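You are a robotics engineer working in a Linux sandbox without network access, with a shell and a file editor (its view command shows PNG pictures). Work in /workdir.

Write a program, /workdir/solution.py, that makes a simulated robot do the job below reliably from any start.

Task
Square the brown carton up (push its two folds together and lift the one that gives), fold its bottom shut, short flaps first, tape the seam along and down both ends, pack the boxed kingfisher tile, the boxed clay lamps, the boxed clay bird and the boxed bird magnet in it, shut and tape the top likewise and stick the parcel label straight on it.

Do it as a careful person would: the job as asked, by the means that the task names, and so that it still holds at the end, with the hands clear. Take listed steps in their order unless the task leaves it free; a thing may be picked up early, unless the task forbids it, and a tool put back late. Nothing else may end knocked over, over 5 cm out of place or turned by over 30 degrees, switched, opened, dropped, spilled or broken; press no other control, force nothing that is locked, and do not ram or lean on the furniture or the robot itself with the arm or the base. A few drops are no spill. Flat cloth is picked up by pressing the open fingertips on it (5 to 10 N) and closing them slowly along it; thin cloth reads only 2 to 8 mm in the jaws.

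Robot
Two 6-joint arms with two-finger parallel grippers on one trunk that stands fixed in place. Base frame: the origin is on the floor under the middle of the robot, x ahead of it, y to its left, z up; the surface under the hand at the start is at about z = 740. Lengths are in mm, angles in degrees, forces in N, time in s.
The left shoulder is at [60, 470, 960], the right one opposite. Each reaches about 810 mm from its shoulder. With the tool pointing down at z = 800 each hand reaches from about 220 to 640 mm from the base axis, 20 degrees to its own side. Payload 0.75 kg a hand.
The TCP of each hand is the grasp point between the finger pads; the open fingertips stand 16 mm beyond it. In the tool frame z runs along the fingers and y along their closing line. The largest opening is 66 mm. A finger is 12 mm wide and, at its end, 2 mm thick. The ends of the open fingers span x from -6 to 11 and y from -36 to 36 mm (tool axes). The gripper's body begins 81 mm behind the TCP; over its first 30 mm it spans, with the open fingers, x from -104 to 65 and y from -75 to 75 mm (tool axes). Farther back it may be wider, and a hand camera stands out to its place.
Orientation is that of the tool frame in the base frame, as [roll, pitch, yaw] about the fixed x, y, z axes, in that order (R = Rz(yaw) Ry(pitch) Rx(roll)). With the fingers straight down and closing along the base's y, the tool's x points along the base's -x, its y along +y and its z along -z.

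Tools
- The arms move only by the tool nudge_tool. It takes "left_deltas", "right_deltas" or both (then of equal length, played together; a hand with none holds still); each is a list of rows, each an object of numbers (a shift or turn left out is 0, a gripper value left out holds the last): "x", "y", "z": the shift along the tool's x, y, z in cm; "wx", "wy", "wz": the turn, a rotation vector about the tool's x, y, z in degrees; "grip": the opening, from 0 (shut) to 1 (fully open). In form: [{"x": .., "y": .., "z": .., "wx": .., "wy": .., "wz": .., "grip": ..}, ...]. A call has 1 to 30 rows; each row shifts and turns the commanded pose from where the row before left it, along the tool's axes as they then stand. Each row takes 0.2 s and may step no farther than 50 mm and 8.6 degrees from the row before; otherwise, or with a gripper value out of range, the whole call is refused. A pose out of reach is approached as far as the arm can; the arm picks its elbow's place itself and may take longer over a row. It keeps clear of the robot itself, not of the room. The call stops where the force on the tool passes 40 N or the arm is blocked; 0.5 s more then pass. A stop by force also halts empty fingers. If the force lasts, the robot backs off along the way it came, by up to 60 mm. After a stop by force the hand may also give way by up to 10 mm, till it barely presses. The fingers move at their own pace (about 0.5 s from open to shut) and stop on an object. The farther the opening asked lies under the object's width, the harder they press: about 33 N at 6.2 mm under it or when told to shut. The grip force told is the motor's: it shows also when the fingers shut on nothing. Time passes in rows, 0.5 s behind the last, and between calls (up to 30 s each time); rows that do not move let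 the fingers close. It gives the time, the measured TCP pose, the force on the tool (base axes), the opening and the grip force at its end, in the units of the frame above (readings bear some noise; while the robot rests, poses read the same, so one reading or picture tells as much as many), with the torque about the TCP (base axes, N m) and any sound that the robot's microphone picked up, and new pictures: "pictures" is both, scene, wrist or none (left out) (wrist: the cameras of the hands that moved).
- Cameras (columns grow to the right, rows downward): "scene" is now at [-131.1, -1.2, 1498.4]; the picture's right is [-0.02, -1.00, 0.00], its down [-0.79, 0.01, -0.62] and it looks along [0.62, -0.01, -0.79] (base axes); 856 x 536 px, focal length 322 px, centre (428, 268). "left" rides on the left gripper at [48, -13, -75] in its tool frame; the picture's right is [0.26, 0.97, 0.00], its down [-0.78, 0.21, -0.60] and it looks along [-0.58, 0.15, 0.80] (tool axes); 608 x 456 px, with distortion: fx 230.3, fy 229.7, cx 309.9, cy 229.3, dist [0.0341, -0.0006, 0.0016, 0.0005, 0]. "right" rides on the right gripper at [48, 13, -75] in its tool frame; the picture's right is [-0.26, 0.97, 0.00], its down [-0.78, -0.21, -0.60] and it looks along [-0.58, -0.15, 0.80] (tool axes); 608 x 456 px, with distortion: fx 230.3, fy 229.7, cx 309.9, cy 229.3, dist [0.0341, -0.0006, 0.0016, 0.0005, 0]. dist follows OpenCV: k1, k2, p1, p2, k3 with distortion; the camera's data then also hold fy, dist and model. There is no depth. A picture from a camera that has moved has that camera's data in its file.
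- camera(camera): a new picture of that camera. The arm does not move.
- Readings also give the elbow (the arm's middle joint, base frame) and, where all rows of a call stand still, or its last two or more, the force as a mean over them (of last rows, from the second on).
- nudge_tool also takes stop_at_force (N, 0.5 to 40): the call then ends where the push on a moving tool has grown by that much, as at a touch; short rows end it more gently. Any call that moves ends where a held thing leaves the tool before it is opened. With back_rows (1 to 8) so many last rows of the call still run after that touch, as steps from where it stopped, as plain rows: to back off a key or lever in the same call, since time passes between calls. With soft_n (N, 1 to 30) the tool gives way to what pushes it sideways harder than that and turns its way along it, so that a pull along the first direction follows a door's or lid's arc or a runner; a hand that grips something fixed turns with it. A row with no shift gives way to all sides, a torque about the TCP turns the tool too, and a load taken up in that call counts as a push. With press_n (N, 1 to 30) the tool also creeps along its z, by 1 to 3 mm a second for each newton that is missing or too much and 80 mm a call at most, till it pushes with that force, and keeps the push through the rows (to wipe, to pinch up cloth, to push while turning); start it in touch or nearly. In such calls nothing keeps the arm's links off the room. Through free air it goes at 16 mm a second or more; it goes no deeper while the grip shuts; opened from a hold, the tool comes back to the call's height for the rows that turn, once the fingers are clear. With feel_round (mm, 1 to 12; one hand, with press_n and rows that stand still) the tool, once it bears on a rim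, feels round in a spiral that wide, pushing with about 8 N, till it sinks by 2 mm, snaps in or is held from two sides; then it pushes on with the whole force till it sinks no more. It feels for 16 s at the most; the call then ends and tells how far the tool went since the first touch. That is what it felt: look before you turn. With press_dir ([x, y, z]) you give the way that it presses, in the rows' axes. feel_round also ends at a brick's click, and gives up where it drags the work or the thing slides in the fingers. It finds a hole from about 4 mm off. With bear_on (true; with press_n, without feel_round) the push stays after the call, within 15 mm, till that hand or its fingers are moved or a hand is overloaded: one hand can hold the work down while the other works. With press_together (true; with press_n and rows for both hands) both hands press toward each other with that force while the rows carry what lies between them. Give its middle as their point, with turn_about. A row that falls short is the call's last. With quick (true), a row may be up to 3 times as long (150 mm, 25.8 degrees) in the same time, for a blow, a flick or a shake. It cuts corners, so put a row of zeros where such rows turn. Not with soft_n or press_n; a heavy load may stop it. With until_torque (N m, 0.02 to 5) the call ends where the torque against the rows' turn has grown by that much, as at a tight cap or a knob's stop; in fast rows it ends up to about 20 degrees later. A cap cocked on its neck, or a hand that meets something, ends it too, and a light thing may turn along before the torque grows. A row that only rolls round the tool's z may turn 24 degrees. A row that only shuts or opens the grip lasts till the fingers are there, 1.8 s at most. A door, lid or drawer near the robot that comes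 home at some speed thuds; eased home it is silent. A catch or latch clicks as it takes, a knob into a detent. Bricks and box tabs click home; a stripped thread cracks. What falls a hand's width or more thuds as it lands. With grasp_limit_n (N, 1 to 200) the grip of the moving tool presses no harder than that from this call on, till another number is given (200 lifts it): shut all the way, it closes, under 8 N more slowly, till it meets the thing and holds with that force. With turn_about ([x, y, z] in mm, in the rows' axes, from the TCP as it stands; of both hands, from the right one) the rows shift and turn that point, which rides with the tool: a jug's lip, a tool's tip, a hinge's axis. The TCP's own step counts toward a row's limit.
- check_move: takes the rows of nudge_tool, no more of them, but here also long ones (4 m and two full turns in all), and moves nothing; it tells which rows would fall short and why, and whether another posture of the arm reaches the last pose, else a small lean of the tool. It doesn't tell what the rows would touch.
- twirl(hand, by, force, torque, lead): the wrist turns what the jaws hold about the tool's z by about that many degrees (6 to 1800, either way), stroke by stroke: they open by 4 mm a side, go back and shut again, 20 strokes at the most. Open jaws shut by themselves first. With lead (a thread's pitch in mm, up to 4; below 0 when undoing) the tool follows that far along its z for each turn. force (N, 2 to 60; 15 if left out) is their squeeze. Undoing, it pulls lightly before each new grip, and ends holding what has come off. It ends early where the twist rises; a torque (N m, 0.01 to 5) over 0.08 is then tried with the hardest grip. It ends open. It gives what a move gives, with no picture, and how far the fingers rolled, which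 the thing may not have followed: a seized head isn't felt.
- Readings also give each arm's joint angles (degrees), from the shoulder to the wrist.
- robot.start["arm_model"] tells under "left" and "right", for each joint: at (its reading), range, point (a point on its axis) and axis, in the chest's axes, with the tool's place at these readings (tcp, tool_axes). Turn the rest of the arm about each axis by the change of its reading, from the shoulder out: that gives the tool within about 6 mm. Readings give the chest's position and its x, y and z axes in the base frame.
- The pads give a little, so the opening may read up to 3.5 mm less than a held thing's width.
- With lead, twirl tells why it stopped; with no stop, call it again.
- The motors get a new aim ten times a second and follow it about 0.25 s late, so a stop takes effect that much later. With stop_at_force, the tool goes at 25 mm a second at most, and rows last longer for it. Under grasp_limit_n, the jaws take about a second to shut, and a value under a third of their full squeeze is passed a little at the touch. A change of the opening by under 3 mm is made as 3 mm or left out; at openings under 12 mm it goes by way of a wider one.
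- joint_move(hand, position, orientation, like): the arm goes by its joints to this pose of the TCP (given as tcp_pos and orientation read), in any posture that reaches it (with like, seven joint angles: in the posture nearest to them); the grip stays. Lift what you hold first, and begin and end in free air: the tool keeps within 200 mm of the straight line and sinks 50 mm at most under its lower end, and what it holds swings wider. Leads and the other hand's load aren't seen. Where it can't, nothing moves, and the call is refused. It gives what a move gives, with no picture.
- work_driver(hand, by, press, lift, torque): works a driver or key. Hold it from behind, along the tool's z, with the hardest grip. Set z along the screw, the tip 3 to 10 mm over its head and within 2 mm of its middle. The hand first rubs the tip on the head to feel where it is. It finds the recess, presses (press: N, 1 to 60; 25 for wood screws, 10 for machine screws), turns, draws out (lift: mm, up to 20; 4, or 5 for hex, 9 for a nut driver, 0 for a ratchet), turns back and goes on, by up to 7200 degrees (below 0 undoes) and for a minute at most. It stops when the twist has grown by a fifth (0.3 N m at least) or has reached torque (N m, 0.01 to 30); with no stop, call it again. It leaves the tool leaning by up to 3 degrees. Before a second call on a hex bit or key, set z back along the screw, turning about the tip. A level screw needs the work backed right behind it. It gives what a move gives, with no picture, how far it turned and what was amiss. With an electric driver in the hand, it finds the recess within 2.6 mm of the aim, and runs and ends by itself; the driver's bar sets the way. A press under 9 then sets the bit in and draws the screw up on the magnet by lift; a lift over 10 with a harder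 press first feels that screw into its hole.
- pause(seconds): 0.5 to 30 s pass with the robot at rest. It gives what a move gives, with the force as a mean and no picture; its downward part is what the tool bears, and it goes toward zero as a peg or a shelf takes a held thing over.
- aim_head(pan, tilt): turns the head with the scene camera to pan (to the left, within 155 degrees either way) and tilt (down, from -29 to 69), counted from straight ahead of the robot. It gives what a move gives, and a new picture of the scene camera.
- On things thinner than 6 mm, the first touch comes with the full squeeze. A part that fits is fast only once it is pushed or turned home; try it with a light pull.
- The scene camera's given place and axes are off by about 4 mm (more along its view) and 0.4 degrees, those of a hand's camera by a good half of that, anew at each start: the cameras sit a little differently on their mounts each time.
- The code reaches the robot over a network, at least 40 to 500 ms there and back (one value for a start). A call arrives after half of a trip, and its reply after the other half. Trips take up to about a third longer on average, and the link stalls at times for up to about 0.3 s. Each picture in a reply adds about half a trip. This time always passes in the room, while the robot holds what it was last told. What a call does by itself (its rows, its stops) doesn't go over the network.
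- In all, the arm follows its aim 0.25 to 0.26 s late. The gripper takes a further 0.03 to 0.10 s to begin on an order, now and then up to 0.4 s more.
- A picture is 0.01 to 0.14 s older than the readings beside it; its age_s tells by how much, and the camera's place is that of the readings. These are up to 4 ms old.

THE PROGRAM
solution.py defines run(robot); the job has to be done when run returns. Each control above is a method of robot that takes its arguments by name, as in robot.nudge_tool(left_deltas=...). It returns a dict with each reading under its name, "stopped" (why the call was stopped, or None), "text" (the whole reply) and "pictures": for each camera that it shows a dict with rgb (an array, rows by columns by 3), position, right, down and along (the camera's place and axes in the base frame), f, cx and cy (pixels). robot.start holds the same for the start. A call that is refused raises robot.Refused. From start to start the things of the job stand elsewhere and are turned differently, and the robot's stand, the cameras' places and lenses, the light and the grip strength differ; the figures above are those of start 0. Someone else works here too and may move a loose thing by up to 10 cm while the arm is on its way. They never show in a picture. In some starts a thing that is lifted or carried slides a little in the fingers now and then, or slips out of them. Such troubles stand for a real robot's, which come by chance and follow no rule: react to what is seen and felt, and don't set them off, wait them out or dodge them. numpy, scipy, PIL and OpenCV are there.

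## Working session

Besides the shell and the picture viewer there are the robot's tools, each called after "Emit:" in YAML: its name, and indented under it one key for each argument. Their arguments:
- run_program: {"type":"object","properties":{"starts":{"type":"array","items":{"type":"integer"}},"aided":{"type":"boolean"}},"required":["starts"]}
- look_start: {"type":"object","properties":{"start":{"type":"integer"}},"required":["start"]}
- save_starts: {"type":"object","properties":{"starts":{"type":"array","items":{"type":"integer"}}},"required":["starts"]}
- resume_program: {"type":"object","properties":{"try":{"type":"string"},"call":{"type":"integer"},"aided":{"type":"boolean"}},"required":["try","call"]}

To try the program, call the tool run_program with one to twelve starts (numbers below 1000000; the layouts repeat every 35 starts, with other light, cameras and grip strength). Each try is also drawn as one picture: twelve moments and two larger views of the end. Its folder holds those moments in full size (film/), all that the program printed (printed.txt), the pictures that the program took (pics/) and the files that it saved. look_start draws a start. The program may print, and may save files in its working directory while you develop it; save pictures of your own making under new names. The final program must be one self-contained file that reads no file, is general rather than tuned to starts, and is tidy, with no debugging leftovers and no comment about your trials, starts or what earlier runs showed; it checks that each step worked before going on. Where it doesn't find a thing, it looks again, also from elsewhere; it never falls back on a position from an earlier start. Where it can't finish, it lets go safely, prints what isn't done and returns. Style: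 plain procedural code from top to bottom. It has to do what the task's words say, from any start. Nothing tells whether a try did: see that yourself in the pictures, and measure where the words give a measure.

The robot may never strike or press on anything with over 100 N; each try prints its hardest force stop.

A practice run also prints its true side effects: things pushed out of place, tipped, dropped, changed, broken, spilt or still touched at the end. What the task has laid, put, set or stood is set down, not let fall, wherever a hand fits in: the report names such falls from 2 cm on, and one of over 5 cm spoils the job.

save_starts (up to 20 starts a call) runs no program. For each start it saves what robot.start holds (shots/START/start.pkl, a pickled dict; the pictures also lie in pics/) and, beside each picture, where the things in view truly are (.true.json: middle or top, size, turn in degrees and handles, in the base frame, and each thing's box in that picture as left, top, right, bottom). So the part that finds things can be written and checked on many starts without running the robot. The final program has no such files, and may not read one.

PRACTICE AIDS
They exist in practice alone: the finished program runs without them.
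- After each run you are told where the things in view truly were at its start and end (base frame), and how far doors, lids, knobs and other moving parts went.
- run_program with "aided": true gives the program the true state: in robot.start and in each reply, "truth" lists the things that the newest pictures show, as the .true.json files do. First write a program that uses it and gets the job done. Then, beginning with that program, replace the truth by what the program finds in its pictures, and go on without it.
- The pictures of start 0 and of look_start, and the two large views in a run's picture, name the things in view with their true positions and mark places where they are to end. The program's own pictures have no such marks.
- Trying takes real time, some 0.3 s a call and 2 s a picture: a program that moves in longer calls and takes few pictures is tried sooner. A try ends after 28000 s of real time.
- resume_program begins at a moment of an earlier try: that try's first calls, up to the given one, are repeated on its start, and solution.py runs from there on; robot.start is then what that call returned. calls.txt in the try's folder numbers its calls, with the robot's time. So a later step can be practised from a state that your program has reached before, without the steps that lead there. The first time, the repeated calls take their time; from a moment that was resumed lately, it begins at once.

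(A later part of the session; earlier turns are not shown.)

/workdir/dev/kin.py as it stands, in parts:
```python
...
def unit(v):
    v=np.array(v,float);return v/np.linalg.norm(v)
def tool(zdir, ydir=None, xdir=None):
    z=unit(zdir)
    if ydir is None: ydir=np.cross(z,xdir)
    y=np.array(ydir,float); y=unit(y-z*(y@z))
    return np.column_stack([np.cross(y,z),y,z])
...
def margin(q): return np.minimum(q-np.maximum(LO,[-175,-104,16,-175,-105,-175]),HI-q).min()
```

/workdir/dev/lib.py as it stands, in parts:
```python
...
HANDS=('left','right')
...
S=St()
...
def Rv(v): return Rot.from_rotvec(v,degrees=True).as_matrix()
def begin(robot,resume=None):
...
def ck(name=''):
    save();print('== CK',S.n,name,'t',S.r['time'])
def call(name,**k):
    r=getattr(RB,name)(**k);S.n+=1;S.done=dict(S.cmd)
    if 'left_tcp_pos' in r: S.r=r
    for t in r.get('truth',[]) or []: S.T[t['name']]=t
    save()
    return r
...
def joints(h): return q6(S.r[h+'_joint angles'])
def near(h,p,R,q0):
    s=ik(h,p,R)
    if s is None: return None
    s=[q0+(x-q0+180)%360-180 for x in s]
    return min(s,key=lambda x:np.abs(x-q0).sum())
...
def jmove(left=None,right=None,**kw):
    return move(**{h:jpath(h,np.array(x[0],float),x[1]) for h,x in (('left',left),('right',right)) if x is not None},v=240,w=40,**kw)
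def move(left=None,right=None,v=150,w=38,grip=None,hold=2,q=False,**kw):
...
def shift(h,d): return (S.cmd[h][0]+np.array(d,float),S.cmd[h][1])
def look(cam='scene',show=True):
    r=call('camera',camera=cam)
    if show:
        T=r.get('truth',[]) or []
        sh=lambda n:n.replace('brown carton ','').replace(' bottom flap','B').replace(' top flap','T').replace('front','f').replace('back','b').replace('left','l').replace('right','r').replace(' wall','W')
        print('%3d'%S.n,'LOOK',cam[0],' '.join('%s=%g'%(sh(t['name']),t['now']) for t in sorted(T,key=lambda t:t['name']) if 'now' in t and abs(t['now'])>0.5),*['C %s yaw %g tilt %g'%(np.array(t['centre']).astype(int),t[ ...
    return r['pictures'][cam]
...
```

Emit:
resume_program:
  try: "runs/021_start1"
  call: 50
  aided: true

```text
start 1: the program ran to its end; ended at 84 s after 10 calls; force stops 0; side effects: sh carton back bottom is still touched; sh carton right bottom is still touched; picture: runs/022_start1/film.png
truly, at the start (base frame, mm): brown carton middle [426.0, 110.0, 742.0], turned -88.0 degrees; boxed kingfisher tile middle [507.0, 516.0, 765.0], turned 157.0 degrees; brown carton inside top [382.0, 109.0, 818.0], turned -88.0 degrees; boxed clay lamps middle [310.0, 370.0, 767.0], turned 96.0 degrees; boxed clay bird middle [347.0, 485.0, 770.0], turned -3.0 degrees; boxed bird magnet middle [396.0, 339.0, 763.0], turned 55.0 degrees; parcel label middle [429.0, -378.0, 827.0], turned -92.0 degrees; brown carton back bottom flap middle [343.0, -43.0, 751.0], turned to 0.0 degrees (shut 90.0, open 0.0); brown carton back wall middle [432.0, -40.0, 751.0], turned to 178.0 degrees (shut 90.0, open 0.0); brown carton front bottom flap middle [338.0, 107.0, 742.0], turned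 to 0.0 degrees (shut 90.0, open 0.0); brown carton left bottom flap middle [340.0, 137.0, 748.0], turned to 0.0 degrees (shut 90.0, open 0.0); brown carton left wall middle [425.0, 140.0, 748.0], turned to 2.0 degrees (shut 90.0, open 0.0); brown carton back top flap middle [521.0, -36.0, 751.0], turned to 0.0 degrees (shut 90.0, open 0.0); brown carton front top flap middle [515.0, 114.0, 742.0], turned to 0.0 degrees (shut 90.0, open 0.0); brown carton left top flap middle [510.0, 144.0, 748.0], turned to 0.0 degrees (shut 90.0, open 0.0); order ware board middle [430.0, 384.0, 746.0], turned -88.0 degrees
truly, at the end (base frame, mm): brown carton middle [452.0, 73.0, 760.0], turned -93.0 degrees; boxed kingfisher tile middle [507.0, 516.0, 765.0], turned 157.0 degrees; boxed clay lamps middle [310.0, 370.0, 767.0], turned 96.0 degrees; boxed clay bird middle [347.0, 485.0, 770.0], turned -3.0 degrees; boxed bird magnet middle [396.0, 339.0, 763.0], turned 55.0 degrees; parcel label middle [429.0, -378.0, 827.0], turned -92.0 degrees; brown carton back bottom flap middle [369.0, 43.0, 915.0], turned to -1.8 degrees (shut 90.0, open 0.0); brown carton right bottom flap middle [365.0, -47.0, 853.0], turned to -1.3 degrees (shut 90.0, open 0.0); brown carton back wall middle [457.0, 37.0, 910.0], turned to 111.9 degrees (shut 90.0, open 0.0); brown carton right wall middle [449.0, -51.0, 849.0], turned to 68.1 degrees (shut 90.0, open 0.0); brown carton left bottom flap middle [376.0, 166.0, 825.0], turned to 0.0 degrees (shut 90.0, open 0.0); order ware board middle [430.0, 384.0, 746.0], turned -88.0 degrees; brown carton left wall middle [460.0, 161.0, 821.0], turned to 68.1 degrees (shut 90.0, open 0.0); brown carton back top flap middle [546.0, 32.0, 905.0],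 turned to 0.0 degrees (shut 90.0, open 0.0); brown carton right top flap middle [534.0, -55.0, 845.0], turned to 0.0 degrees (shut 90.0, open 0.0); brown carton left top flap middle [545.0, 156.0, 817.0], turned to -0.0 degrees (shut 90.0, open 0.0)
truly, parts that move: brown carton back bottom flap turns from 90 (shut) to 0 (open) degrees: 0 at the start, -2.9 to 0 on the way, -1.8 at the end; brown carton back wall turns from 90 (shut) to 0 (open) degrees: 178 at the start, 65.3 to 178 on the way, 111.9 at the end; brown carton front bottom flap turns from 90 (shut) to 0 (open) degrees: 0 at the start, 0 to 0 on the way, 0 at the end; brown carton left bottom flap turns from 90 (shut) to 0 (open) degrees: 0 at the start, 0 to 0 on the way, 0 at the end; brown carton left wall turns from 90 (shut) to 0 (open) degrees: 2 at the start, 2 to 114.7 on the way, 68.1 at the end; brown carton back top flap turns from 90 (shut) to 0 (open) degrees: 0 at the start, 0 to 0 on the way, 0 at the end; brown carton front top flap turns from 90 (shut) to 0 (open) degrees: 0 at the start, 0 to 0 on the way, 0 at the end; brown carton left top flap turns from 90 (shut) to 0 (open) degrees: 0 at the start, 0 to 0 on the way, -0 at the end
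 51 r at [395.7   8.6 919.6] err [  1.7   0.4 -13.3] F [3.7 4.4 0.9] g 66.0 
 52 LOOK s bB=-2.9 bW=80 lW=100 rB=-0.7 rW=100 C [448  70 742] yaw -87 tilt 0
 53 r at [396.7 -41.7 949.2] err [  2.7   0.1 -13.7] F [ 5.1  4.9 -1.2] g 66.0 
 54 LOOK s bB=-1.8 bW=110.9 lW=69.1 rB=-1.1 rW=69.1 C [453  75 758] yaw -93 tilt 7
 55 l at [378.2 290.7 863.9] err [-3.9 -0.1 -7.4] F [ 2.4 -0.2 -2.3] g 0.0 
 56 LOOK s bB=-1.8 bW=110.9 lW=69.1 rB=-1.2 rW=69.1 C [453  74 759] yaw -93 tilt 7
 58 LOOK s bB=-1.8 bW=111.6 lW=68.4 rB=-1.3 rW=68.4 C [452  74 760] yaw -93 tilt 8
 60 LOOK s bB=-1.8 bW=111.9 lW=68.1 rB=-1.3 rW=68.1 C [452  73 760] yaw -93 tilt 9
== CK 60 free t 84.0
brown carton [452.0, 73.0, 760.0] None None
brown carton inside None None None
brown carton back bottom flap [369.0, 43.0, 915.0] [407.0, 40.0, 912.0] -1.8
brown carton back wall [457.0, 37.0, 910.0] [452.0, -67.0, 922.0] 111.9
brown carton front bottom flap [364.0, 78.0, 765.0] [402.0, 76.0, 763.0] 0.0
brown carton left bottom flap [376.0, 166.0, 825.0] [414.0, 163.0, 823.0] 0.0
brown carton left wall [460.0, 161.0, 821.0] [463.0, 141.0, 893.0] 68.1
brown carton back top flap [546.0, 32.0, 905.0] [508.0, 34.0, 907.0] 0.0
brown carton front top flap [515.0, 114.0, 742.0] [477.0, 112.0, 742.0] 0.0
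brown carton left top flap [545.0, 156.0, 817.0] [507.0, 158.0, 819.0] -0.0
brown carton right bottom flap [365.0, -47.0, 853.0] [403.0, -48.0, 851.0] -1.3
brown carton right wall [449.0, -51.0, 849.0] [447.0, -31.0, 777.0] 68.1
brown carton right top flap [535.0, -54.0, 841.0] [497.0, -52.0, 843.0] 0.0
```

```bash
cd /workdir && cat > solution.py <<'E'
import sys; sys.path.insert(0,'/workdir/dev')
from lib import *
def run(robot):
    begin(robot,('021_start1',48))
    e=Rz(-90)@X;f=np.cross(Z,e)
    move(right=shift('right',e*25+Z*5),v=60);look()
    move(right=shift('right',e*60+Z*20),v=60);look()
    move(left=[shift('left',-e*25+Z*25),shift('left',-e*70+Z*120)],v=80);look()
    for i in range(2):
        call('pause',seconds=10);look()
    ck('free')
    for k,t in S.T.items():
        if 'carton' in k: print(k,t.get('centre'),t.get('pivot'),t.get('now'))
E
```

```text
(no output)
```

Emit:
resume_program:
  try: "runs/021_start1"
  call: 48
  aided: true

```text
start 1: the program ran to its end; ended at 82 s after 10 calls; force stops 0; side effects: none; picture: runs/023_start1/film.png
truly, at the start (base frame, mm): brown carton middle [426.0, 110.0, 742.0], turned -88.0 degrees; boxed kingfisher tile middle [507.0, 516.0, 765.0], turned 157.0 degrees; brown carton inside top [382.0, 109.0, 818.0], turned -88.0 degrees; boxed clay lamps middle [310.0, 370.0, 767.0], turned 96.0 degrees; boxed clay bird middle [347.0, 485.0, 770.0], turned -3.0 degrees; boxed bird magnet middle [396.0, 339.0, 763.0], turned 55.0 degrees; parcel label middle [429.0, -378.0, 827.0], turned -92.0 degrees; brown carton back bottom flap middle [343.0, -43.0, 751.0], turned to 0.0 degrees (shut 90.0, open 0.0); brown carton back wall middle [432.0, -40.0, 751.0], turned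 to 178.0 degrees (shut 90.0, open 0.0); brown carton front bottom flap middle [338.0, 107.0, 742.0], turned to 0.0 degrees (shut 90.0, open 0.0); brown carton left bottom flap middle [340.0, 137.0, 748.0], turned to 0.0 degrees (shut 90.0, open 0.0); brown carton left wall middle [425.0, 140.0, 748.0], turned to 2.0 degrees (shut 90.0, open 0.0); brown carton back top flap middle [521.0, -36.0, 751.0], turned to 0.0 degrees (shut 90.0, open 0.0); brown carton front top flap middle [515.0, 114.0, 742.0], turned to 0.0 degrees (shut 90.0, open 0.0); brown carton left top flap middle [510.0, 144.0, 748.0], turned to 0.0 degrees (shut 90.0, open 0.0); order ware board middle [430.0, 384.0, 746.0], turned -88.0 degrees
truly, at the end (base frame, mm): brown carton middle [436.0, 104.0, 742.0], turned -89.0 degrees; boxed kingfisher tile middle [507.0, 516.0, 765.0], turned 157.0 degrees; brown carton inside top [391.0, 103.0, 818.0], turned -89.0 degrees; boxed clay lamps middle [310.0, 370.0, 767.0], turned 96.0 degrees; boxed clay bird middle [347.0, 485.0, 770.0], turned -3.0 degrees; boxed bird magnet middle [396.0, 339.0, 763.0], turned 55.0 degrees; parcel label middle [429.0, -378.0, 827.0], turned -92.0 degrees; brown carton back wall middle [437.0, -19.0, 831.0], turned to 145.1 degrees (shut 90.0, open 0.0); brown carton back bottom flap middle [349.0, -21.0, 831.0], turned to 0.0 degrees (shut 90.0, open 0.0); order ware board middle [430.0, 384.0, 746.0], turned -88.0 degrees; brown carton right wall middle [438.0, -64.0, 785.0], turned to 34.9 degrees (shut 90.0, open 0.0); brown carton right bottom flap middle [353.0, -65.0, 785.0], turned to -0.0 degrees (shut 90.0, open 0.0); brown carton left bottom flap middle [350.0, 147.0, 788.0], turned to 0.0 degrees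 (shut 90.0, open 0.0); brown carton left wall middle [435.0, 148.0, 788.0], turned to 34.9 degrees (shut 90.0, open 0.0); brown carton back top flap middle [526.0, -18.0, 831.0], turned to 0.0 degrees (shut 90.0, open 0.0); brown carton right top flap middle [523.0, -63.0, 785.0], turned to 0.0 degrees (shut 90.0, open 0.0)
truly, parts that move: brown carton back bottom flap turns from 90 (shut) to 0 (open) degrees: 0 at the start, 0 to 0 on the way, 0 at the end; brown carton back wall turns from 90 (shut) to 0 (open) degrees: 178 at the start, 88.6 to 178 on the way, 145.1 at the end; brown carton front bottom flap turns from 90 (shut) to 0 (open) degrees: 0 at the start, 0 to 1.5 on the way, 1.2 at the end; brown carton left bottom flap turns from 90 (shut) to 0 (open) degrees: 0 at the start, 0 to 0 on the way, 0 at the end; brown carton left wall turns from 90 (shut) to 0 (open) degrees: 2 at the start, 2 to 91.4 on the way, 34.9 at the end; brown carton back top flap turns from 90 (shut) to 0 (open) degrees: 0 at the start, 0 to 0 on the way, 0 at the end; brown carton front top flap turns from 90 (shut) to 0 (open) degrees: 0 at the start, 0 to 0 on the way, 0 at the end; brown carton left top flap turns from 90 (shut) to 0 (open) degrees: 0 at the start, 0 to 0 on the way, 0 at the end
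 49 r at [397.1 -11.6 927.5] err [ 3.1 -0.5 -4.8] F [5.1 2.8 2.6] g 65.8 
 50 LOOK s bW=94.7 fB=1.5 lW=85.3 rW=85.3 C [438  95 743] yaw -88 tilt 1
 51 r at [396.9 -70.5 941.1] err [  2.9   0.6 -11.2] F [ 4.9  4.4 -0.6] g 66.0 
 52 LOOK s bW=145.1 fB=1.2 lW=34.9 C [436 104 742] yaw -89 tilt 0
 53 l at [378.2 290.9 863.2] err [-3.9  0.1 -8.1] F [ 2.1 -0.1 -2.4] g 0.0 
 54 LOOK s bW=145.1 fB=1.2 lW=34.9 C [436 104 742] yaw -89 tilt 0
 56 LOOK s bW=145.1 fB=1.2 lW=34.9 C [436 104 742] yaw -89 tilt 0
 58 LOOK s bW=145.1 fB=1.2 lW=34.9 C [436 104 742] yaw -89 tilt 0
== CK 58 free t 82.2
brown carton [436.0, 104.0, 742.0] None None
brown carton inside None None None
brown carton back bottom flap [349.0, -21.0, 831.0] [387.0, -20.0, 831.0] 0.0
brown carton back wall [437.0, -19.0, 831.0] [439.0, -124.0, 829.0] 145.1
brown carton front bottom flap [347.0, 102.0, 743.0] [385.0, 103.0, 742.0] 1.2
brown carton left bottom flap [350.0, 147.0, 788.0] [388.0, 148.0, 788.0] 0.0
brown carton left wall [435.0, 148.0, 788.0] [436.0, 86.0, 830.0] 34.9
brown carton back top flap [526.0, -18.0, 831.0] [488.0, -19.0, 831.0] 0.0
brown carton front top flap [515.0, 114.0, 742.0] [477.0, 112.0, 742.0] 0.0
brown carton left top flap [520.0, 149.0, 788.0] [482.0, 149.0, 788.0] 0.0
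brown carton right bottom flap [353.0, -65.0, 785.0] [391.0, -65.0, 785.0] -0.0
brown carton right wall [438.0, -64.0, 785.0] [437.0, -1.0, 743.0] 34.9
brown carton right top flap [523.0, -36.0, 806.0] [485.0, -37.0, 806.0] 0.0
```

```bash
cd /workdir
cat runs/013_start1/printed.txt | cut -c1-200 | head -30; python3 - <<'E'
import cv2,numpy as np
a=cv2.imread('/workdir/runs/004_start5/pics/011_right.png')[::-1,::-1][0:220,120:420]
b=cv2.imread('/workdir/runs/004_start5/pics/022_right.png')[::-1,::-1][100:320,80:380]
c=cv2.imread('/workdir/runs/004_start5/pics/006_right.png')[::-1,::-1][150:370,200:500]
im=np.hstack([cv2.resize(x,None,fx=2.1,fy=2.1,interpolation=cv2.INTER_CUBIC) for x in (a,b,c)])
cv2.imwrite('/workdir/tmp/a.png',(255*(im/255.)**.6).astype('uint8'))
E
```

```text
  3 r placed [ 386.  -257.5  774.2] off [1.6 3.  2.2] err [ 4.4  7.8 10.5] F [ 1.1  2.9 10.4] 
  4 r grip 21.8 33.2 
== CK 6 gun t 19.5
  8 r at [ 533.1 -121.1  878.6] err [0. 0. 0.] F [2.9 1.8 1.5] g 21.8 stopped in row 13 (right hand): the force on the tool changed by as much as
  9 r at [ 534.7 -120.5  878. ] err [ 1.6  0.6 17.4] F [-1.7 -2.3  7.9] g 21.8 
 10 r at [ 517.2 -104.8  875.6] err [ 7.1 -3.  15. ] F [4.  1.5 8.3] g 21.8 
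[0.18, 0.3, 0.01] [  33.3   44.1  108.3  -17.2  -65.6 -132.4]
 11 r at [ 507.6 -102.5  912.2] err [ -2.5  -0.7 -21.4] F [ 4.   3.  -8.3] g 21.8 
Traceback (most recent call last):
  File "solution.py", line 17, in run
    move(right=(P0+Z*35-Rg@tip,Rg),q=True)
    ~~~~^^^^^^^^^^^^^^^^^^^^^^^^^^^^^^^^^^
  File "/workdir/dev/lib.py", line 75, in move
    if s is None or margin(s)<-2: raise RuntimeError('unreachable %s %s %s %s'%(h,p,eul(R),s))
                                  ^^^^^^^^^^^^^^^^^^^^^^^^^^^^^^^^^^^^^^^^^^^^^^^^^^^^^^^^^^^^
RuntimeError: unreachable right [429.9 -33.8 964.4] [-83.2 -87.8 -46.9] [  49.6   26.8  115.4   -0.4  -52.5 -177.6]
```

View /workdir/tmp/a.png

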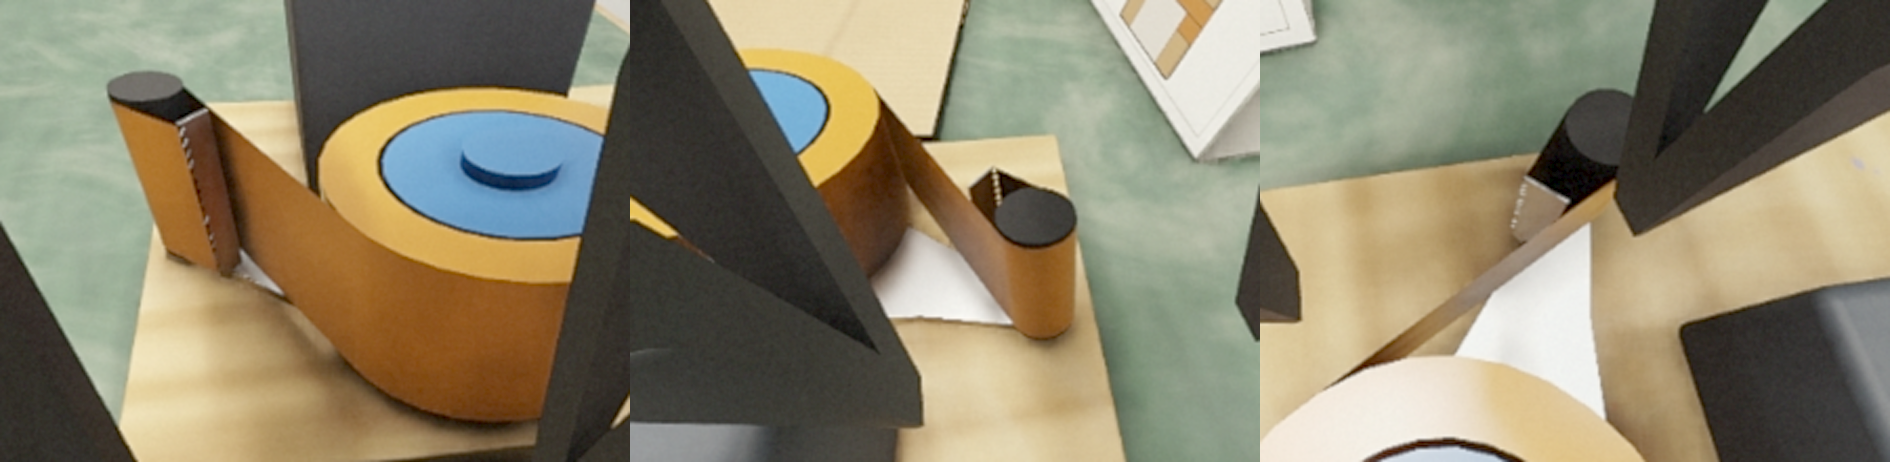

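```bash
cd /workdir && cat > solution.py <<'E'
import sys; sys.path.insert(0,'/workdir/dev')
from lib import *
def run(robot):
    begin(robot,('013_start1',4))
    move(right=[shift('right',Z*40),shift('right',Z*180)],v=80,q=True)
    tip=np.array([-183.5,-33.5,-9])
    t=Rz(90)@X;d=np.cross(Z,t)
    def Rg(lean,rock=0): return Rv(d*rock)@Rv(-t*lean)@tool(t,xdir=Z)
    P0=np.array([445,140,764.])
    jmove(right=(P0+Z*80-Rg(25)@tip,Rg(25)),left=([345,255,800],tool([.45,-.7,-.6],xdir=-Z)))
    print(joints('right'));ck('gun')
    move(right=(P0+Z*35-Rg(25)@tip,Rg(25)),q=True)
    move(right=shift('right',-Z*60),v=25,stop_at_force=5)
    look('left',False)
    move(right=shift('right',-Z*20),v=25,hold=5)
    P=S.cmd['right'][0]+Rg(25)@tip
    for rock in (8,-8,0):
        r=move(right=(P-Rg(25,rock)@tip,Rg(25,rock)),v=30,w=10);print(r['right_moment'],r['right_orientation'])
        look('left',False)
    r=move(right=shift('right',d*45),v=25);look('left',False)
    r=move(right=shift('right',d*45),v=25);look('left',False)
    r=move(right=shift('right',Z*70),v=60)
    look('left',False);look()
E
```

```text
(no output)
```

Emit:
resume_program:
  try: "runs/013_start1"
  call: 4
  aided: true

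```text
start 1: the program ran to its end; ended at 46 s after 20 calls; force stops 0; side effects: sh gun is still touched; picture: runs/024_start1/film.png
truly, at the start (base frame, mm): brown carton middle [426.0, 110.0, 742.0], turned -88.0 degrees; boxed kingfisher tile middle [507.0, 516.0, 765.0], turned 157.0 degrees; brown carton inside top [382.0, 109.0, 818.0], turned -88.0 degrees; boxed clay lamps middle [310.0, 370.0, 767.0], turned 96.0 degrees; boxed clay bird middle [347.0, 485.0, 770.0], turned -3.0 degrees; boxed bird magnet middle [396.0, 339.0, 763.0], turned 55.0 degrees; parcel label middle [429.0, -378.0, 827.0], turned -92.0 degrees; brown carton back bottom flap middle [343.0, -43.0, 751.0], turned to 0.0 degrees (shut 90.0, open 0.0); brown carton back wall middle [432.0, -40.0, 751.0], turned to 178.0 degrees (shut 90.0, open 0.0); brown carton front bottom flap middle [338.0, 107.0, 742.0], turned to 0.0 degrees (shut 90.0, open 0.0); brown carton left bottom flap middle [340.0, 137.0, 748.0], turned to 0.0 degrees (shut 90.0, open 0.0); brown carton left wall middle [425.0, 140.0, 748.0], turned to 2.0 degrees (shut 90.0, open 0.0); brown carton back top flap middle [521.0, -36.0, 751.0], turned to 0.0 degrees (shut 90.0, open 0.0); brown carton front top flap middle [515.0, 114.0, 742.0], turned to 0.0 degrees (shut 90.0, open 0.0); brown carton left top flap middle [510.0, 144.0, 748.0], turned to 0.0 degrees (shut 90.0, open 0.0); order ware board middle [430.0, 384.0, 746.0], turned -88.0 degrees
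truly, at the end (base frame, mm): brown carton middle [426.0, 110.0, 742.0], turned -88.0 degrees; boxed kingfisher tile middle [507.0, 510.0, 765.0], turned 156.0 degrees; brown carton inside top [382.0, 108.0, 818.0], turned -88.0 degrees; boxed clay lamps middle [302.0, 369.0, 767.0], turned 90.0 degrees; boxed clay bird middle [346.0, 482.0, 770.0], turned -4.0 degrees; boxed bird magnet middle [337.0, 300.0, 763.0], turned 40.0 degrees; parcel label middle [429.0, -378.0, 827.0], turned -92.0 degrees; blue tape gun middle [342.0, 143.0, 937.0], turned 17.0 degrees; brown carton left bottom flap middle [340.0, 137.0, 748.0], turned to 0.4 degrees (shut 90.0, open 0.0); brown carton left wall middle [425.0, 140.0, 748.0], turned to 2.0 degrees (shut 90.0, open 0.0); order ware board middle [428.0, 379.0, 746.0], turned -89.0 degrees; brown carton front bottom flap middle [338.0, 107.0, 742.0], turned to 0.0 degrees (shut 90.0, open 0.0); brown carton left top flap middle [510.0, 144.0, 748.0], turned to 0.0 degrees (shut 90.0, open 0.0); brown carton front top flap middle [515.0, 114.0, 742.0], turned to 0.0 degrees (shut 90.0, open 0.0); brown carton back bottom flap middle [343.0, -43.0, 751.0], turned to 0.0 degrees (shut 90.0, open 0.0); brown carton back wall middle [432.0, -40.0, 751.0], turned to 178.0 degrees (shut 90.0, open 0.0)
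truly, parts that move: brown carton back bottom flap turns from 90 (shut) to 0 (open) degrees: 0 at the start, 0 to 0 on the way, 0 at the end; brown carton back wall turns from 90 (shut) to 0 (open) degrees: 178 at the start, 178 to 178 on the way, 178 at the end; brown carton front bottom flap turns from 90 (shut) to 0 (open) degrees: 0 at the start, 0 to 0 on the way, 0 at the end; brown carton left bottom flap turns from 90 (shut) to 0 (open) degrees: 0 at the start, 0 to 0.4 on the way, 0.4 at the end; brown carton left wall turns from 90 (shut) to 0 (open) degrees: 2 at the start, 2 to 2 on the way, 2 at the end; brown carton back top flap turns from 90 (shut) to 0 (open) degrees: 0 at the start, 0 to 0 on the way, 0 at the end; brown carton front top flap turns from 90 (shut) to 0 (open) degrees: 0 at the start, 0 to 0 on the way, 0 at the end; brown carton left top flap turns from 90 (shut) to 0 (open) degrees: 0 at the start, 0 to 0 on the way, 0 at the end
  7 l at [345.8 256.4 794.8] err [ 0.8  1.4 -5.2] F [ 1.3 -0.9 -2.9] g 66.0 
  7 r at [ 399.2  147.3 1022.4] err [ 1.4 -1.7 -2.1] F [-3.3 -3.9 -3.3] g 21.8 
[  51.1   45.3   64.9  -67.4  -42.2 -143.9]
== CK 7 gun t 22.5
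  9 r at [398.4 148.1 944.5] err [0. 0. 0.] F [-0.6 -0.2 -3.8] g 21.8 stopped in row 8 (right hand): the force on the tool changed by as much as 
 11 r at [398.  149.4 942.6] err [-0.4  1.3 18.1] F [-2.7 -4.3  3.4] g 21.8 
 12 r at [398.8 175.6 940.7] err [ 0.4  2.5 19.2] F [-4.5 -6.2  4.3] g 21.8 
[-0.12, -0.01, 0.03] [102.8, -62.6, 168.7]
 14 r at [398.6 126.1 939. ] err [ 0.2  3.2 15. ] F [ 0.6  1.5 -0.6] g 21.8 
[-0.06, 0.03, -0.05] [69.6, -61.9, -161.0]
 16 r at [398.3 150.6 939.8] err [-0.1  2.5 15.3] F [-0.1 -0.8  5.4] g 21.8 
[0.28, -0.39, 0.14] [85.0, -62.1, -175.3]
 18 r at [358.9 149.5 938.5] err [ 5.5  1.4 14. ] F [4.3 4.5 5.2] g 21.8 
 20 r at [314.6 149.3 937.6] err [ 6.2  1.2 13.1] F [4.2 4.  4. ] g 21.8 
 22 r at [309.1 147.6 967.9] err [  0.7  -0.5 -26.6] F [ 2.6  2.7 -7.3] g 21.8 
 24 LOOK s bW=178 lW=2 C [426 110 742] yaw -88 tilt 0
```

```bash
cd /workdir && python3 dev/sheet.py 024 'left' 4 0.75
```

```text
/workdir/runs/024_start1 7
```

View /workdir/tmp/a.png

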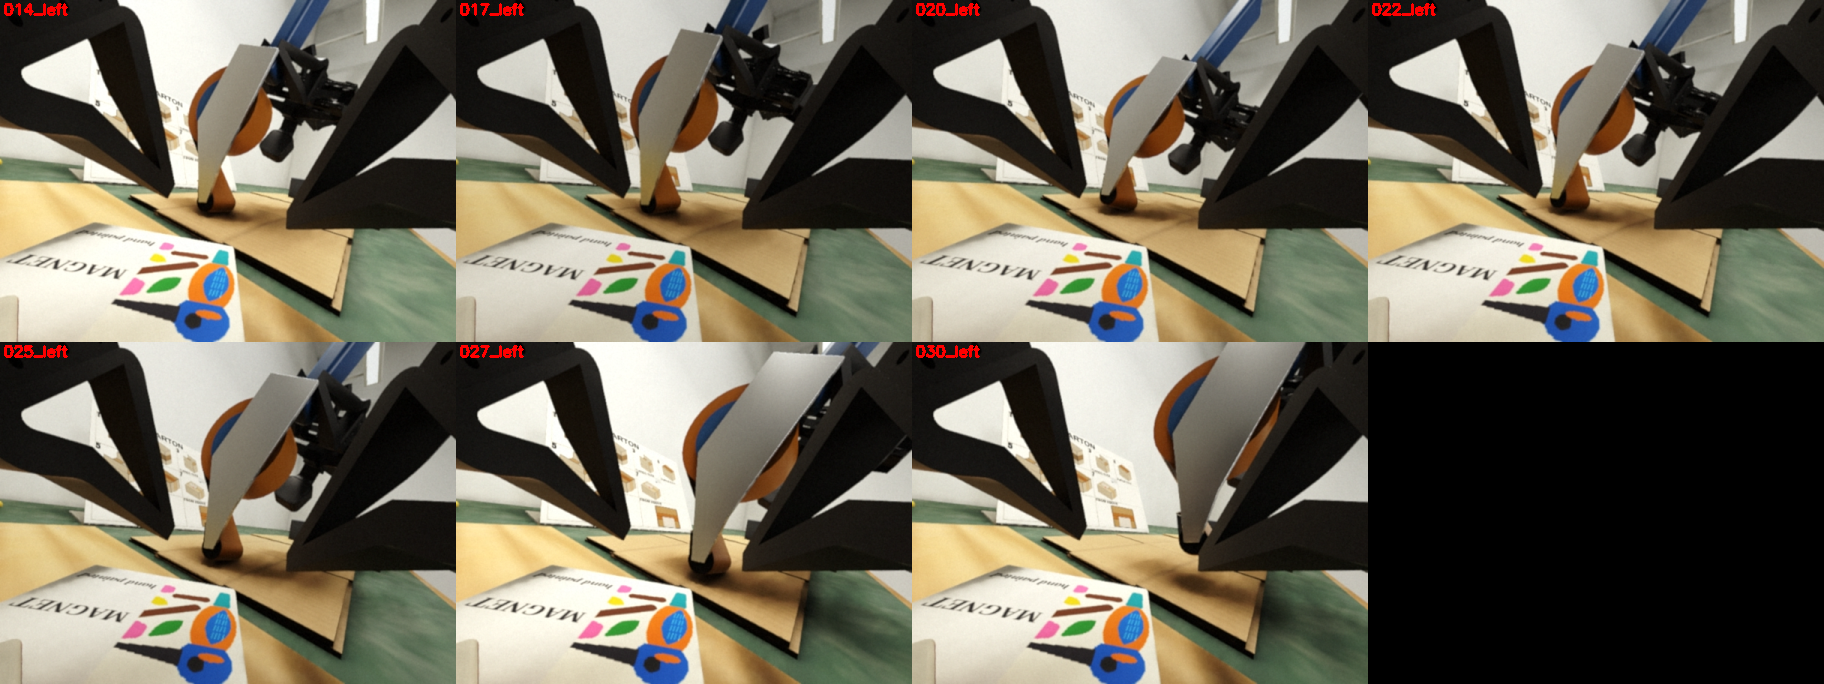

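```bash
cd /workdir
cat > solution.py <<'E'
import sys; sys.path.insert(0,'/workdir/dev')
from lib import *
def run(robot):
    begin(robot)
    rng=np.random.default_rng(3);log=[]
    def rec(tag,pics={}):
        log.append(dict(tag=tag,cmd={h:near(h,*S.cmd[h],joints(h)) for h in HANDS},r={k:v for k,v in S.r.items() if k not in('pictures','truth','arm_model')},pics=pics))
    def sample(h):
        s=1 if h=='left' else -1
        while True:
            tgt=np.array([rng.uniform(380,560),s*rng.uniform(-100,350),740])
            p=np.array([rng.uniform(280,480),s*rng.uniform(170,420),rng.uniform(930,1080)])
            z=unit(unit(tgt-p)+rng.normal(size=3)*.15)
            R=tool(z,xdir=-X-Z*.5)@Rz(rng.uniform(-110,110))
            so=[x for x in ik(h,p,R) or [] if margin(x)>8]
            if so and min(abs(x[3]) for x in so)<88: return p,R
    for i in range(16):
        r=jmove(left=sample('left'),right=sample('right'),hold=3,q=True,pictures='wrist')
        rec('big',r['pictures'])
        for k in range(2):
            W={}
            for h in HANDS:
                q=near(h,*S.cmd[h],joints(h))+rng.normal(size=6)*(2.5 if k else 1)
                W[h]=fk(h,q)
            try: move(**W,q=True,hold=2,v=60);rec('small')
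            except RuntimeError: pass
    jmove(left=([300,520,1000],tool([.3,0,-1],xdir=-X)),right=([300,-520,1000],tool([.3,0,-1],xdir=-X)),q=True)
    for pan,tilt in ((0,50),(20,45),(-20,45)):
        r=call('aim_head',pan=pan,tilt=tilt);rec('head',r['pictures'])
    pickle.dump((log,S.T),open('calib.pkl','wb'))
E
```

```text
(no output)
```

Emit:
run_program:
  starts: [1,7]
  aided: true

```text
start 1: the program ran to its end; ended at 135 s after 52 calls; force stops 0; side effects: none; picture: runs/025_start1/film.png
truly, at the start (base frame, mm): brown carton middle [426.0, 110.0, 742.0], turned -88.0 degrees; boxed kingfisher tile middle [507.0, 516.0, 765.0], turned 157.0 degrees; brown carton inside top [382.0, 109.0, 818.0], turned -88.0 degrees; boxed clay lamps middle [310.0, 370.0, 767.0], turned 96.0 degrees; boxed clay bird middle [347.0, 485.0, 770.0], turned -3.0 degrees; boxed bird magnet middle [396.0, 339.0, 763.0], turned 55.0 degrees; parcel label middle [429.0, -378.0, 827.0], turned -92.0 degrees; brown carton back bottom flap middle [343.0, -43.0, 751.0], turned to 0.0 degrees (shut 90.0, open 0.0); brown carton back wall middle [432.0, -40.0, 751.0], turned to 178.0 degrees (shut 90.0, open 0.0); brown carton front bottom flap middle [338.0, 107.0, 742.0], turned to 0.0 degrees (shut 90.0, open 0.0); brown carton left bottom flap middle [340.0, 137.0, 748.0], turned to 0.0 degrees (shut 90.0, open 0.0); brown carton left wall middle [425.0, 140.0, 748.0], turned to 2.0 degrees (shut 90.0, open 0.0); brown carton back top flap middle [521.0, -36.0, 751.0], turned to 0.0 degrees (shut 90.0, open 0.0); brown carton front top flap middle [515.0, 114.0, 742.0], turned to 0.0 degrees (shut 90.0, open 0.0); brown carton left top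 flap middle [510.0, 144.0, 748.0], turned to 0.0 degrees (shut 90.0, open 0.0); order ware board middle [430.0, 384.0, 746.0], turned -88.0 degrees
truly, at the end (base frame, mm): brown carton middle [426.0, 110.0, 742.0], turned -88.0 degrees; boxed kingfisher tile middle [507.0, 516.0, 765.0], turned 157.0 degrees; brown carton inside top [382.0, 109.0, 818.0], turned -88.0 degrees; boxed clay lamps middle [310.0, 370.0, 767.0], turned 96.0 degrees; boxed clay bird middle [347.0, 485.0, 770.0], turned -3.0 degrees; boxed bird magnet middle [396.0, 339.0, 763.0], turned 55.0 degrees; parcel label middle [429.0, -378.0, 827.0], turned -92.0 degrees; label feeder middle [455.0, -379.0, 789.0], turned -92.0 degrees; order ware board middle [430.0, 384.0, 746.0], turned -88.0 degrees; packing ware board middle [427.0, -312.0, 746.0], turned -92.0 degrees; blue tape gun middle [427.0, -245.0, 781.0], turned -2.0 degrees
truly, parts that move: brown carton back bottom flap turns from 90 (shut) to 0 (open) degrees: 0 at the start, 0 to 0 on the way, 0 at the end; brown carton back wall turns from 90 (shut) to 0 (open) degrees: 178 at the start, 178 to 178 on the way, 178 at the end; brown carton front bottom flap turns from 90 (shut) to 0 (open) degrees: 0 at the start, 0 to 0 on the way, 0 at the end; brown carton left bottom flap turns from 90 (shut) to 0 (open) degrees: 0 at the start, 0 to 0 on the way, 0 at the end; brown carton left wall turns from 90 (shut) to 0 (open) degrees: 2 at the start, 2 to 2 on the way, 2 at the end; brown carton back top flap turns from 90 (shut) to 0 (open) degrees: 0 at the start, 0 to 0 on the way, 0 at the end; brown carton front top flap turns from 90 (shut) to 0 (open) degrees: 0 at the start, 0 to 0 on the way, 0 at the end; brown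 carton left top flap turns from 90 (shut) to 0 (open) degrees: 0 at the start, 0 to 0 on the way, 0 at the end

start 7: the program ran to its end; ended at 149 s after 52 calls; force stops 0; side effects: none; picture: runs/025_start7/film.png
truly, at the start (base frame, mm): brown carton middle [479.0, 98.0, 742.0], turned -104.0 degrees; boxed kingfisher tile middle [388.0, 498.0, 765.0], turned -99.0 degrees; brown carton inside top [436.0, 108.0, 818.0], turned -104.0 degrees; boxed clay lamps middle [518.0, 531.0, 766.0], turned 93.0 degrees; boxed clay bird middle [389.0, 405.0, 770.0], turned -10.0 degrees; boxed bird magnet middle [573.0, 275.0, 763.0], turned 34.0 degrees; parcel label middle [469.0, -381.0, 827.0], turned -92.0 degrees; brown carton back bottom flap middle [358.0, -27.0, 751.0], turned to 0.0 degrees (shut 90.0, open 0.0); brown carton back wall middle [444.0, -48.0, 751.0], turned to 178.0 degrees (shut 90.0, open 0.0); order ware board middle [482.0, 386.0, 746.0], turned -87.0 degrees; brown carton front bottom flap middle [393.0, 118.0, 742.0], turned to 0.0 degrees (shut 90.0, open 0.0); brown carton left bottom flap middle [404.0, 147.0, 748.0], turned to 0.0 degrees (shut 90.0, open 0.0); brown carton back top flap middle [531.0, -69.0, 751.0], turned to 0.0 degrees (shut 90.0, open 0.0); brown carton left wall middle [486.0, 127.0, 748.0], turned to 2.0 degrees (shut 90.0, open 0.0); brown carton front top flap middle [566.0, 77.0, 742.0], turned to 0.0 degrees (shut 90.0, open 0.0); brown carton left top flap middle [569.0, 107.0, 748.0], turned to 0.0 degrees (shut 90.0, open 0.0)
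truly, at the end (base frame, mm): brown carton middle [479.0, 98.0, 742.0], turned -104.0 degrees; boxed kingfisher tile middle [388.0, 498.0, 765.0], turned -99.0 degrees; brown carton inside top [436.0, 108.0, 818.0], turned -104.0 degrees; boxed clay lamps middle [518.0, 531.0, 766.0], turned 93.0 degrees; boxed clay bird middle [389.0, 405.0, 770.0], turned -10.0 degrees; boxed bird magnet middle [573.0, 275.0, 763.0], turned 34.0 degrees; parcel label middle [469.0, -381.0, 827.0], turned -92.0 degrees; label feeder middle [495.0, -382.0, 789.0], turned -92.0 degrees; order ware board middle [482.0, 386.0, 746.0], turned -87.0 degrees; packing ware board middle [466.0, -315.0, 746.0], turned -92.0 degrees; blue tape gun middle [468.0, -249.0, 781.0], turned -2.0 degrees
truly, parts that move: brown carton back bottom flap turns from 90 (shut) to 0 (open) degrees: 0 at the start, 0 to 0 on the way, 0 at the end; brown carton back wall turns from 90 (shut) to 0 (open) degrees: 178 at the start, 178 to 178 on the way, 178 at the end; brown carton front bottom flap turns from 90 (shut) to 0 (open) degrees: 0 at the start, 0 to 0 on the way, 0 at the end; brown carton left bottom flap turns from 90 (shut) to 0 (open) degrees: 0 at the start, 0 to 0 on the way, 0 at the end; brown carton back top flap turns from 90 (shut) to 0 (open) degrees: 0 at the start, 0 to 0 on the way, 0 at the end; brown carton left wall turns from 90 (shut) to 0 (open) degrees: 2 at the start, 2 to 2 on the way, 2 at the end; brown carton front top flap turns from 90 (shut) to 0 (open) degrees: 0 at the start, 0 to 0 on the way, 0 at the end; brown carton left top flap turns from 90 (shut) to 0 (open) degrees: 0 at the start, 0 to 0 on the way, 0 at the end
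```

```bash
ls /workdir/runs | tail -3
```

```text
024_start1
025_start1
025_start7
```

```bash
cd /workdir && ls -l --time-style=full-iso runs/025_start1/calib.pkl runs/025_start7/calib.pkl solution.py runs/025_start7/pics/000_scene.png runs/025_start1/pics/000_scene.png; cat > tmp/fr.py <<'E'
import sys; sys.path.insert(0,'/workdir/dev')
from lib import *
np.set_printoptions(precision=2,suppress=True,linewidth=220)
for st in (1,7):
    log,T=pickle.load(open('/workdir/runs/025_start%d/calib.pkl'%st,'rb'))
    for h in HANDS:
        print(st,h)
        prev=None;D=[]
        for L in log:
            if L['tag']=='head': continue
            q=q6(L['r'][h+'_joint angles']);c=L['cmd'][h]
            if prev is not None: D.append((L['tag'],q,q-c,q-prev[0],c-prev[1]))
            prev=(q,c)
        for j in range(6):
            for sg in (1,-1):
                for tag in('big','small'):
                    e=np.array([d[2][j] for d in D if d[3][j]*sg>0.3 and d[0]==tag])
                    print('q%d %+d %s n=%2d mean %.2f sd %.2f'%(j+1,sg,tag,len(e),e.mean(),e.std()),end=' | ')
            print()
E
python3 tmp/fr.py
```

```text
-rw-r--r-- 1 agent agent 30886110 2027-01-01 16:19:09.746985356 +0000 runs/025_start1/calib.pkl
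-rw-r--r-- 1 agent agent   752842 1970-01-01 00:00:00.000000000 +0000 runs/025_start1/pics/000_scene.png
-rw-r--r-- 1 agent agent 30885666 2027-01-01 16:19:18.642985681 +0000 runs/025_start7/calib.pkl
-rw-r--r-- 1 agent agent   723073 1970-01-01 00:00:00.000000000 +0000 runs/025_start7/pics/000_scene.png
-rw-r--r-- 1 agent agent     1521 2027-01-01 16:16:22.134979230 +0000 solution.py
1 left
q1 +1 big n= 6 mean -0.18 sd 0.14 | q1 +1 small n=14 mean -0.20 sd 0.14 | q1 -1 big n= 9 mean 0.04 sd 0.26 | q1 -1 small n=11 mean 0.04 sd 0.12 | 
q2 +1 big n= 6 mean -0.31 sd 0.14 | q2 +1 small n=10 mean -0.36 sd 0.20 | q2 -1 big n= 9 mean 1.04 sd 0.45 | q2 -1 small n= 8 mean 1.16 sd 0.32 | 
q3 +1 big n= 7 mean -0.36 sd 0.17 | q3 +1 small n=10 mean -0.60 sd 0.21 | q3 -1 big n= 7 mean 0.16 sd 0.17 | q3 -1 small n=11 mean 0.25 sd 0.17 | 
q4 +1 big n= 8 mean -0.27 sd 0.22 | q4 +1 small n=14 mean -0.37 sd 0.18 | q4 -1 big n= 7 mean 0.08 sd 0.15 | q4 -1 small n=12 mean 0.02 sd 0.20 | 
q5 +1 big n= 6 mean 0.20 sd 0.18 | q5 +1 small n=16 mean 0.12 sd 0.12 | q5 -1 big n= 9 mean 0.33 sd 0.28 | q5 -1 small n=12 mean 0.36 sd 0.26 | 
q6 +1 big n= 8 mean 0.00 sd 0.15 | q6 +1 small n= 9 mean 0.02 sd 0.13 | q6 -1 big n= 7 mean 0.22 sd 0.24 | q6 -1 small n=16 mean 0.18 sd 0.29 | 
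1 right
q1 +1 big n= 8 mean -0.68 sd 0.30 | q1 +1 small n=11 mean -0.63 sd 0.19 | q1 -1 big n= 7 mean -0.44 sd 0.24 | q1 -1 small n=11 mean -0.41 sd 0.34 | 
q2 +1 big n= 8 mean -0.82 sd 0.42 | q2 +1 small n=11 mean -0.81 sd 0.51 | q2 -1 big n= 6 mean 0.38 sd 0.60 | q2 -1 small n= 6 mean 0.67 sd 0.69 | 
q3 +1 big n= 7 mean 0.26 sd 0.20 | q3 +1 small n=16 mean 0.19 sd 0.15 | q3 -1 big n= 8 mean 0.92 sd 0.41 | q3 -1 small n=10 mean 0.99 sd 0.25 | 
q4 +1 big n= 6 mean 1.60 sd 1.36 | q4 +1 small n= 9 mean 0.96 sd 0.48 | q4 -1 big n= 9 mean 1.04 sd 0.32 | q4 -1 small n=12 mean 1.66 sd 1.17 | 
q5 +1 big n= 7 mean -0.21 sd 0.45 | q5 +1 small n=14 mean -0.38 sd 0.48 | q5 -1 big n= 7 mean 0.04 sd 0.59 | q5 -1 small n= 6 mean 0.08 sd 0.57 | 
q6 +1 big n= 7 mean -0.84 sd 0.37 | q6 +1 small n=18 mean -1.13 sd 0.73 | q6 -1 big n= 8 mean -1.42 sd 1.29 | q6 -1 small n= 8 mean -1.43 sd 1.37 | 
7 left
q1 +1 big n= 6 mean -0.16 sd 0.26 | q1 +1 small n=16 mean -0.15 sd 0.17 | q1 -1 big n= 9 mean 0.01 sd 0.15 | q1 -1 small n=10 mean 0.13 sd 0.10 | 
q2 +1 big n= 6 mean -0.34 sd 0.09 | q2 +1 small n=10 mean -0.69 sd 0.19 | q2 -1 big n= 9 mean 1.00 sd 0.60 | q2 -1 small n= 9 mean 1.06 sd 0.40 | 
q3 +1 big n= 8 mean -0.22 sd 0.32 | q3 +1 small n=12 mean -0.19 sd 0.26 | q3 -1 big n= 7 mean 0.15 sd 0.20 | q3 -1 small n=10 mean 0.50 sd 0.24 | 
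q4 +1 big n= 8 mean 0.07 sd 0.34 | q4 +1 small n=15 mean 0.00 sd 0.37 | q4 -1 big n= 7 mean 0.27 sd 0.46 | q4 -1 small n=14 mean 0.31 sd 0.24 | 
q5 +1 big n= 6 mean 0.02 sd 0.18 | q5 +1 small n=14 mean -0.14 sd 0.21 | q5 -1 big n= 9 mean 0.22 sd 0.26 | q5 -1 small n=11 mean 0.27 sd 0.23 | 
q6 +1 big n= 8 mean -0.22 sd 0.23 | q6 +1 small n= 9 mean -0.28 sd 0.43 | q6 -1 big n= 7 mean -0.18 sd 0.62 | q6 -1 small n=16 mean -0.07 sd 0.36 | 
7 right
q1 +1 big n= 8 mean -0.53 sd 0.27 | q1 +1 small n=12 mean -0.41 sd 0.27 | q1 -1 big n= 7 mean -0.24 sd 0.24 | q1 -1 small n=11 mean -0.29 sd 0.31 | 
q2 +1 big n= 8 mean -0.77 sd 0.43 | q2 +1 small n=11 mean -0.86 sd 0.51 | q2 -1 big n= 6 mean 0.31 sd 0.51 | q2 -1 small n= 7 mean 0.52 sd 0.54 | 
q3 +1 big n= 7 mean 0.11 sd 0.24 | q3 +1 small n=16 mean 0.15 sd 0.22 | q3 -1 big n= 8 mean 0.90 sd 0.54 | q3 -1 small n=10 mean 0.99 sd 0.47 | 
q4 +1 big n= 6 mean 1.23 sd 0.37 | q4 +1 small n=11 mean 0.76 sd 0.50 | q4 -1 big n= 9 mean 0.97 sd 0.34 | q4 -1 small n=14 mean 1.37 sd 0.62 | 
q5 +1 big n= 8 mean -0.20 sd 0.21 | q5 +1 small n=15 mean -0.29 sd 0.41 | q5 -1 big n= 7 mean 0.09 sd 0.37 | q5 -1 small n= 6 mean -0.01 sd 0.44 | 
q6 +1 big n= 7 mean -0.68 sd 0.22 | q6 +1 small n=18 mean -0.83 sd 0.60 | q6 -1 big n= 8 mean -0.90 sd 0.46 | q6 -1 small n= 9 mean -0.94 sd 0.86 | 
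```

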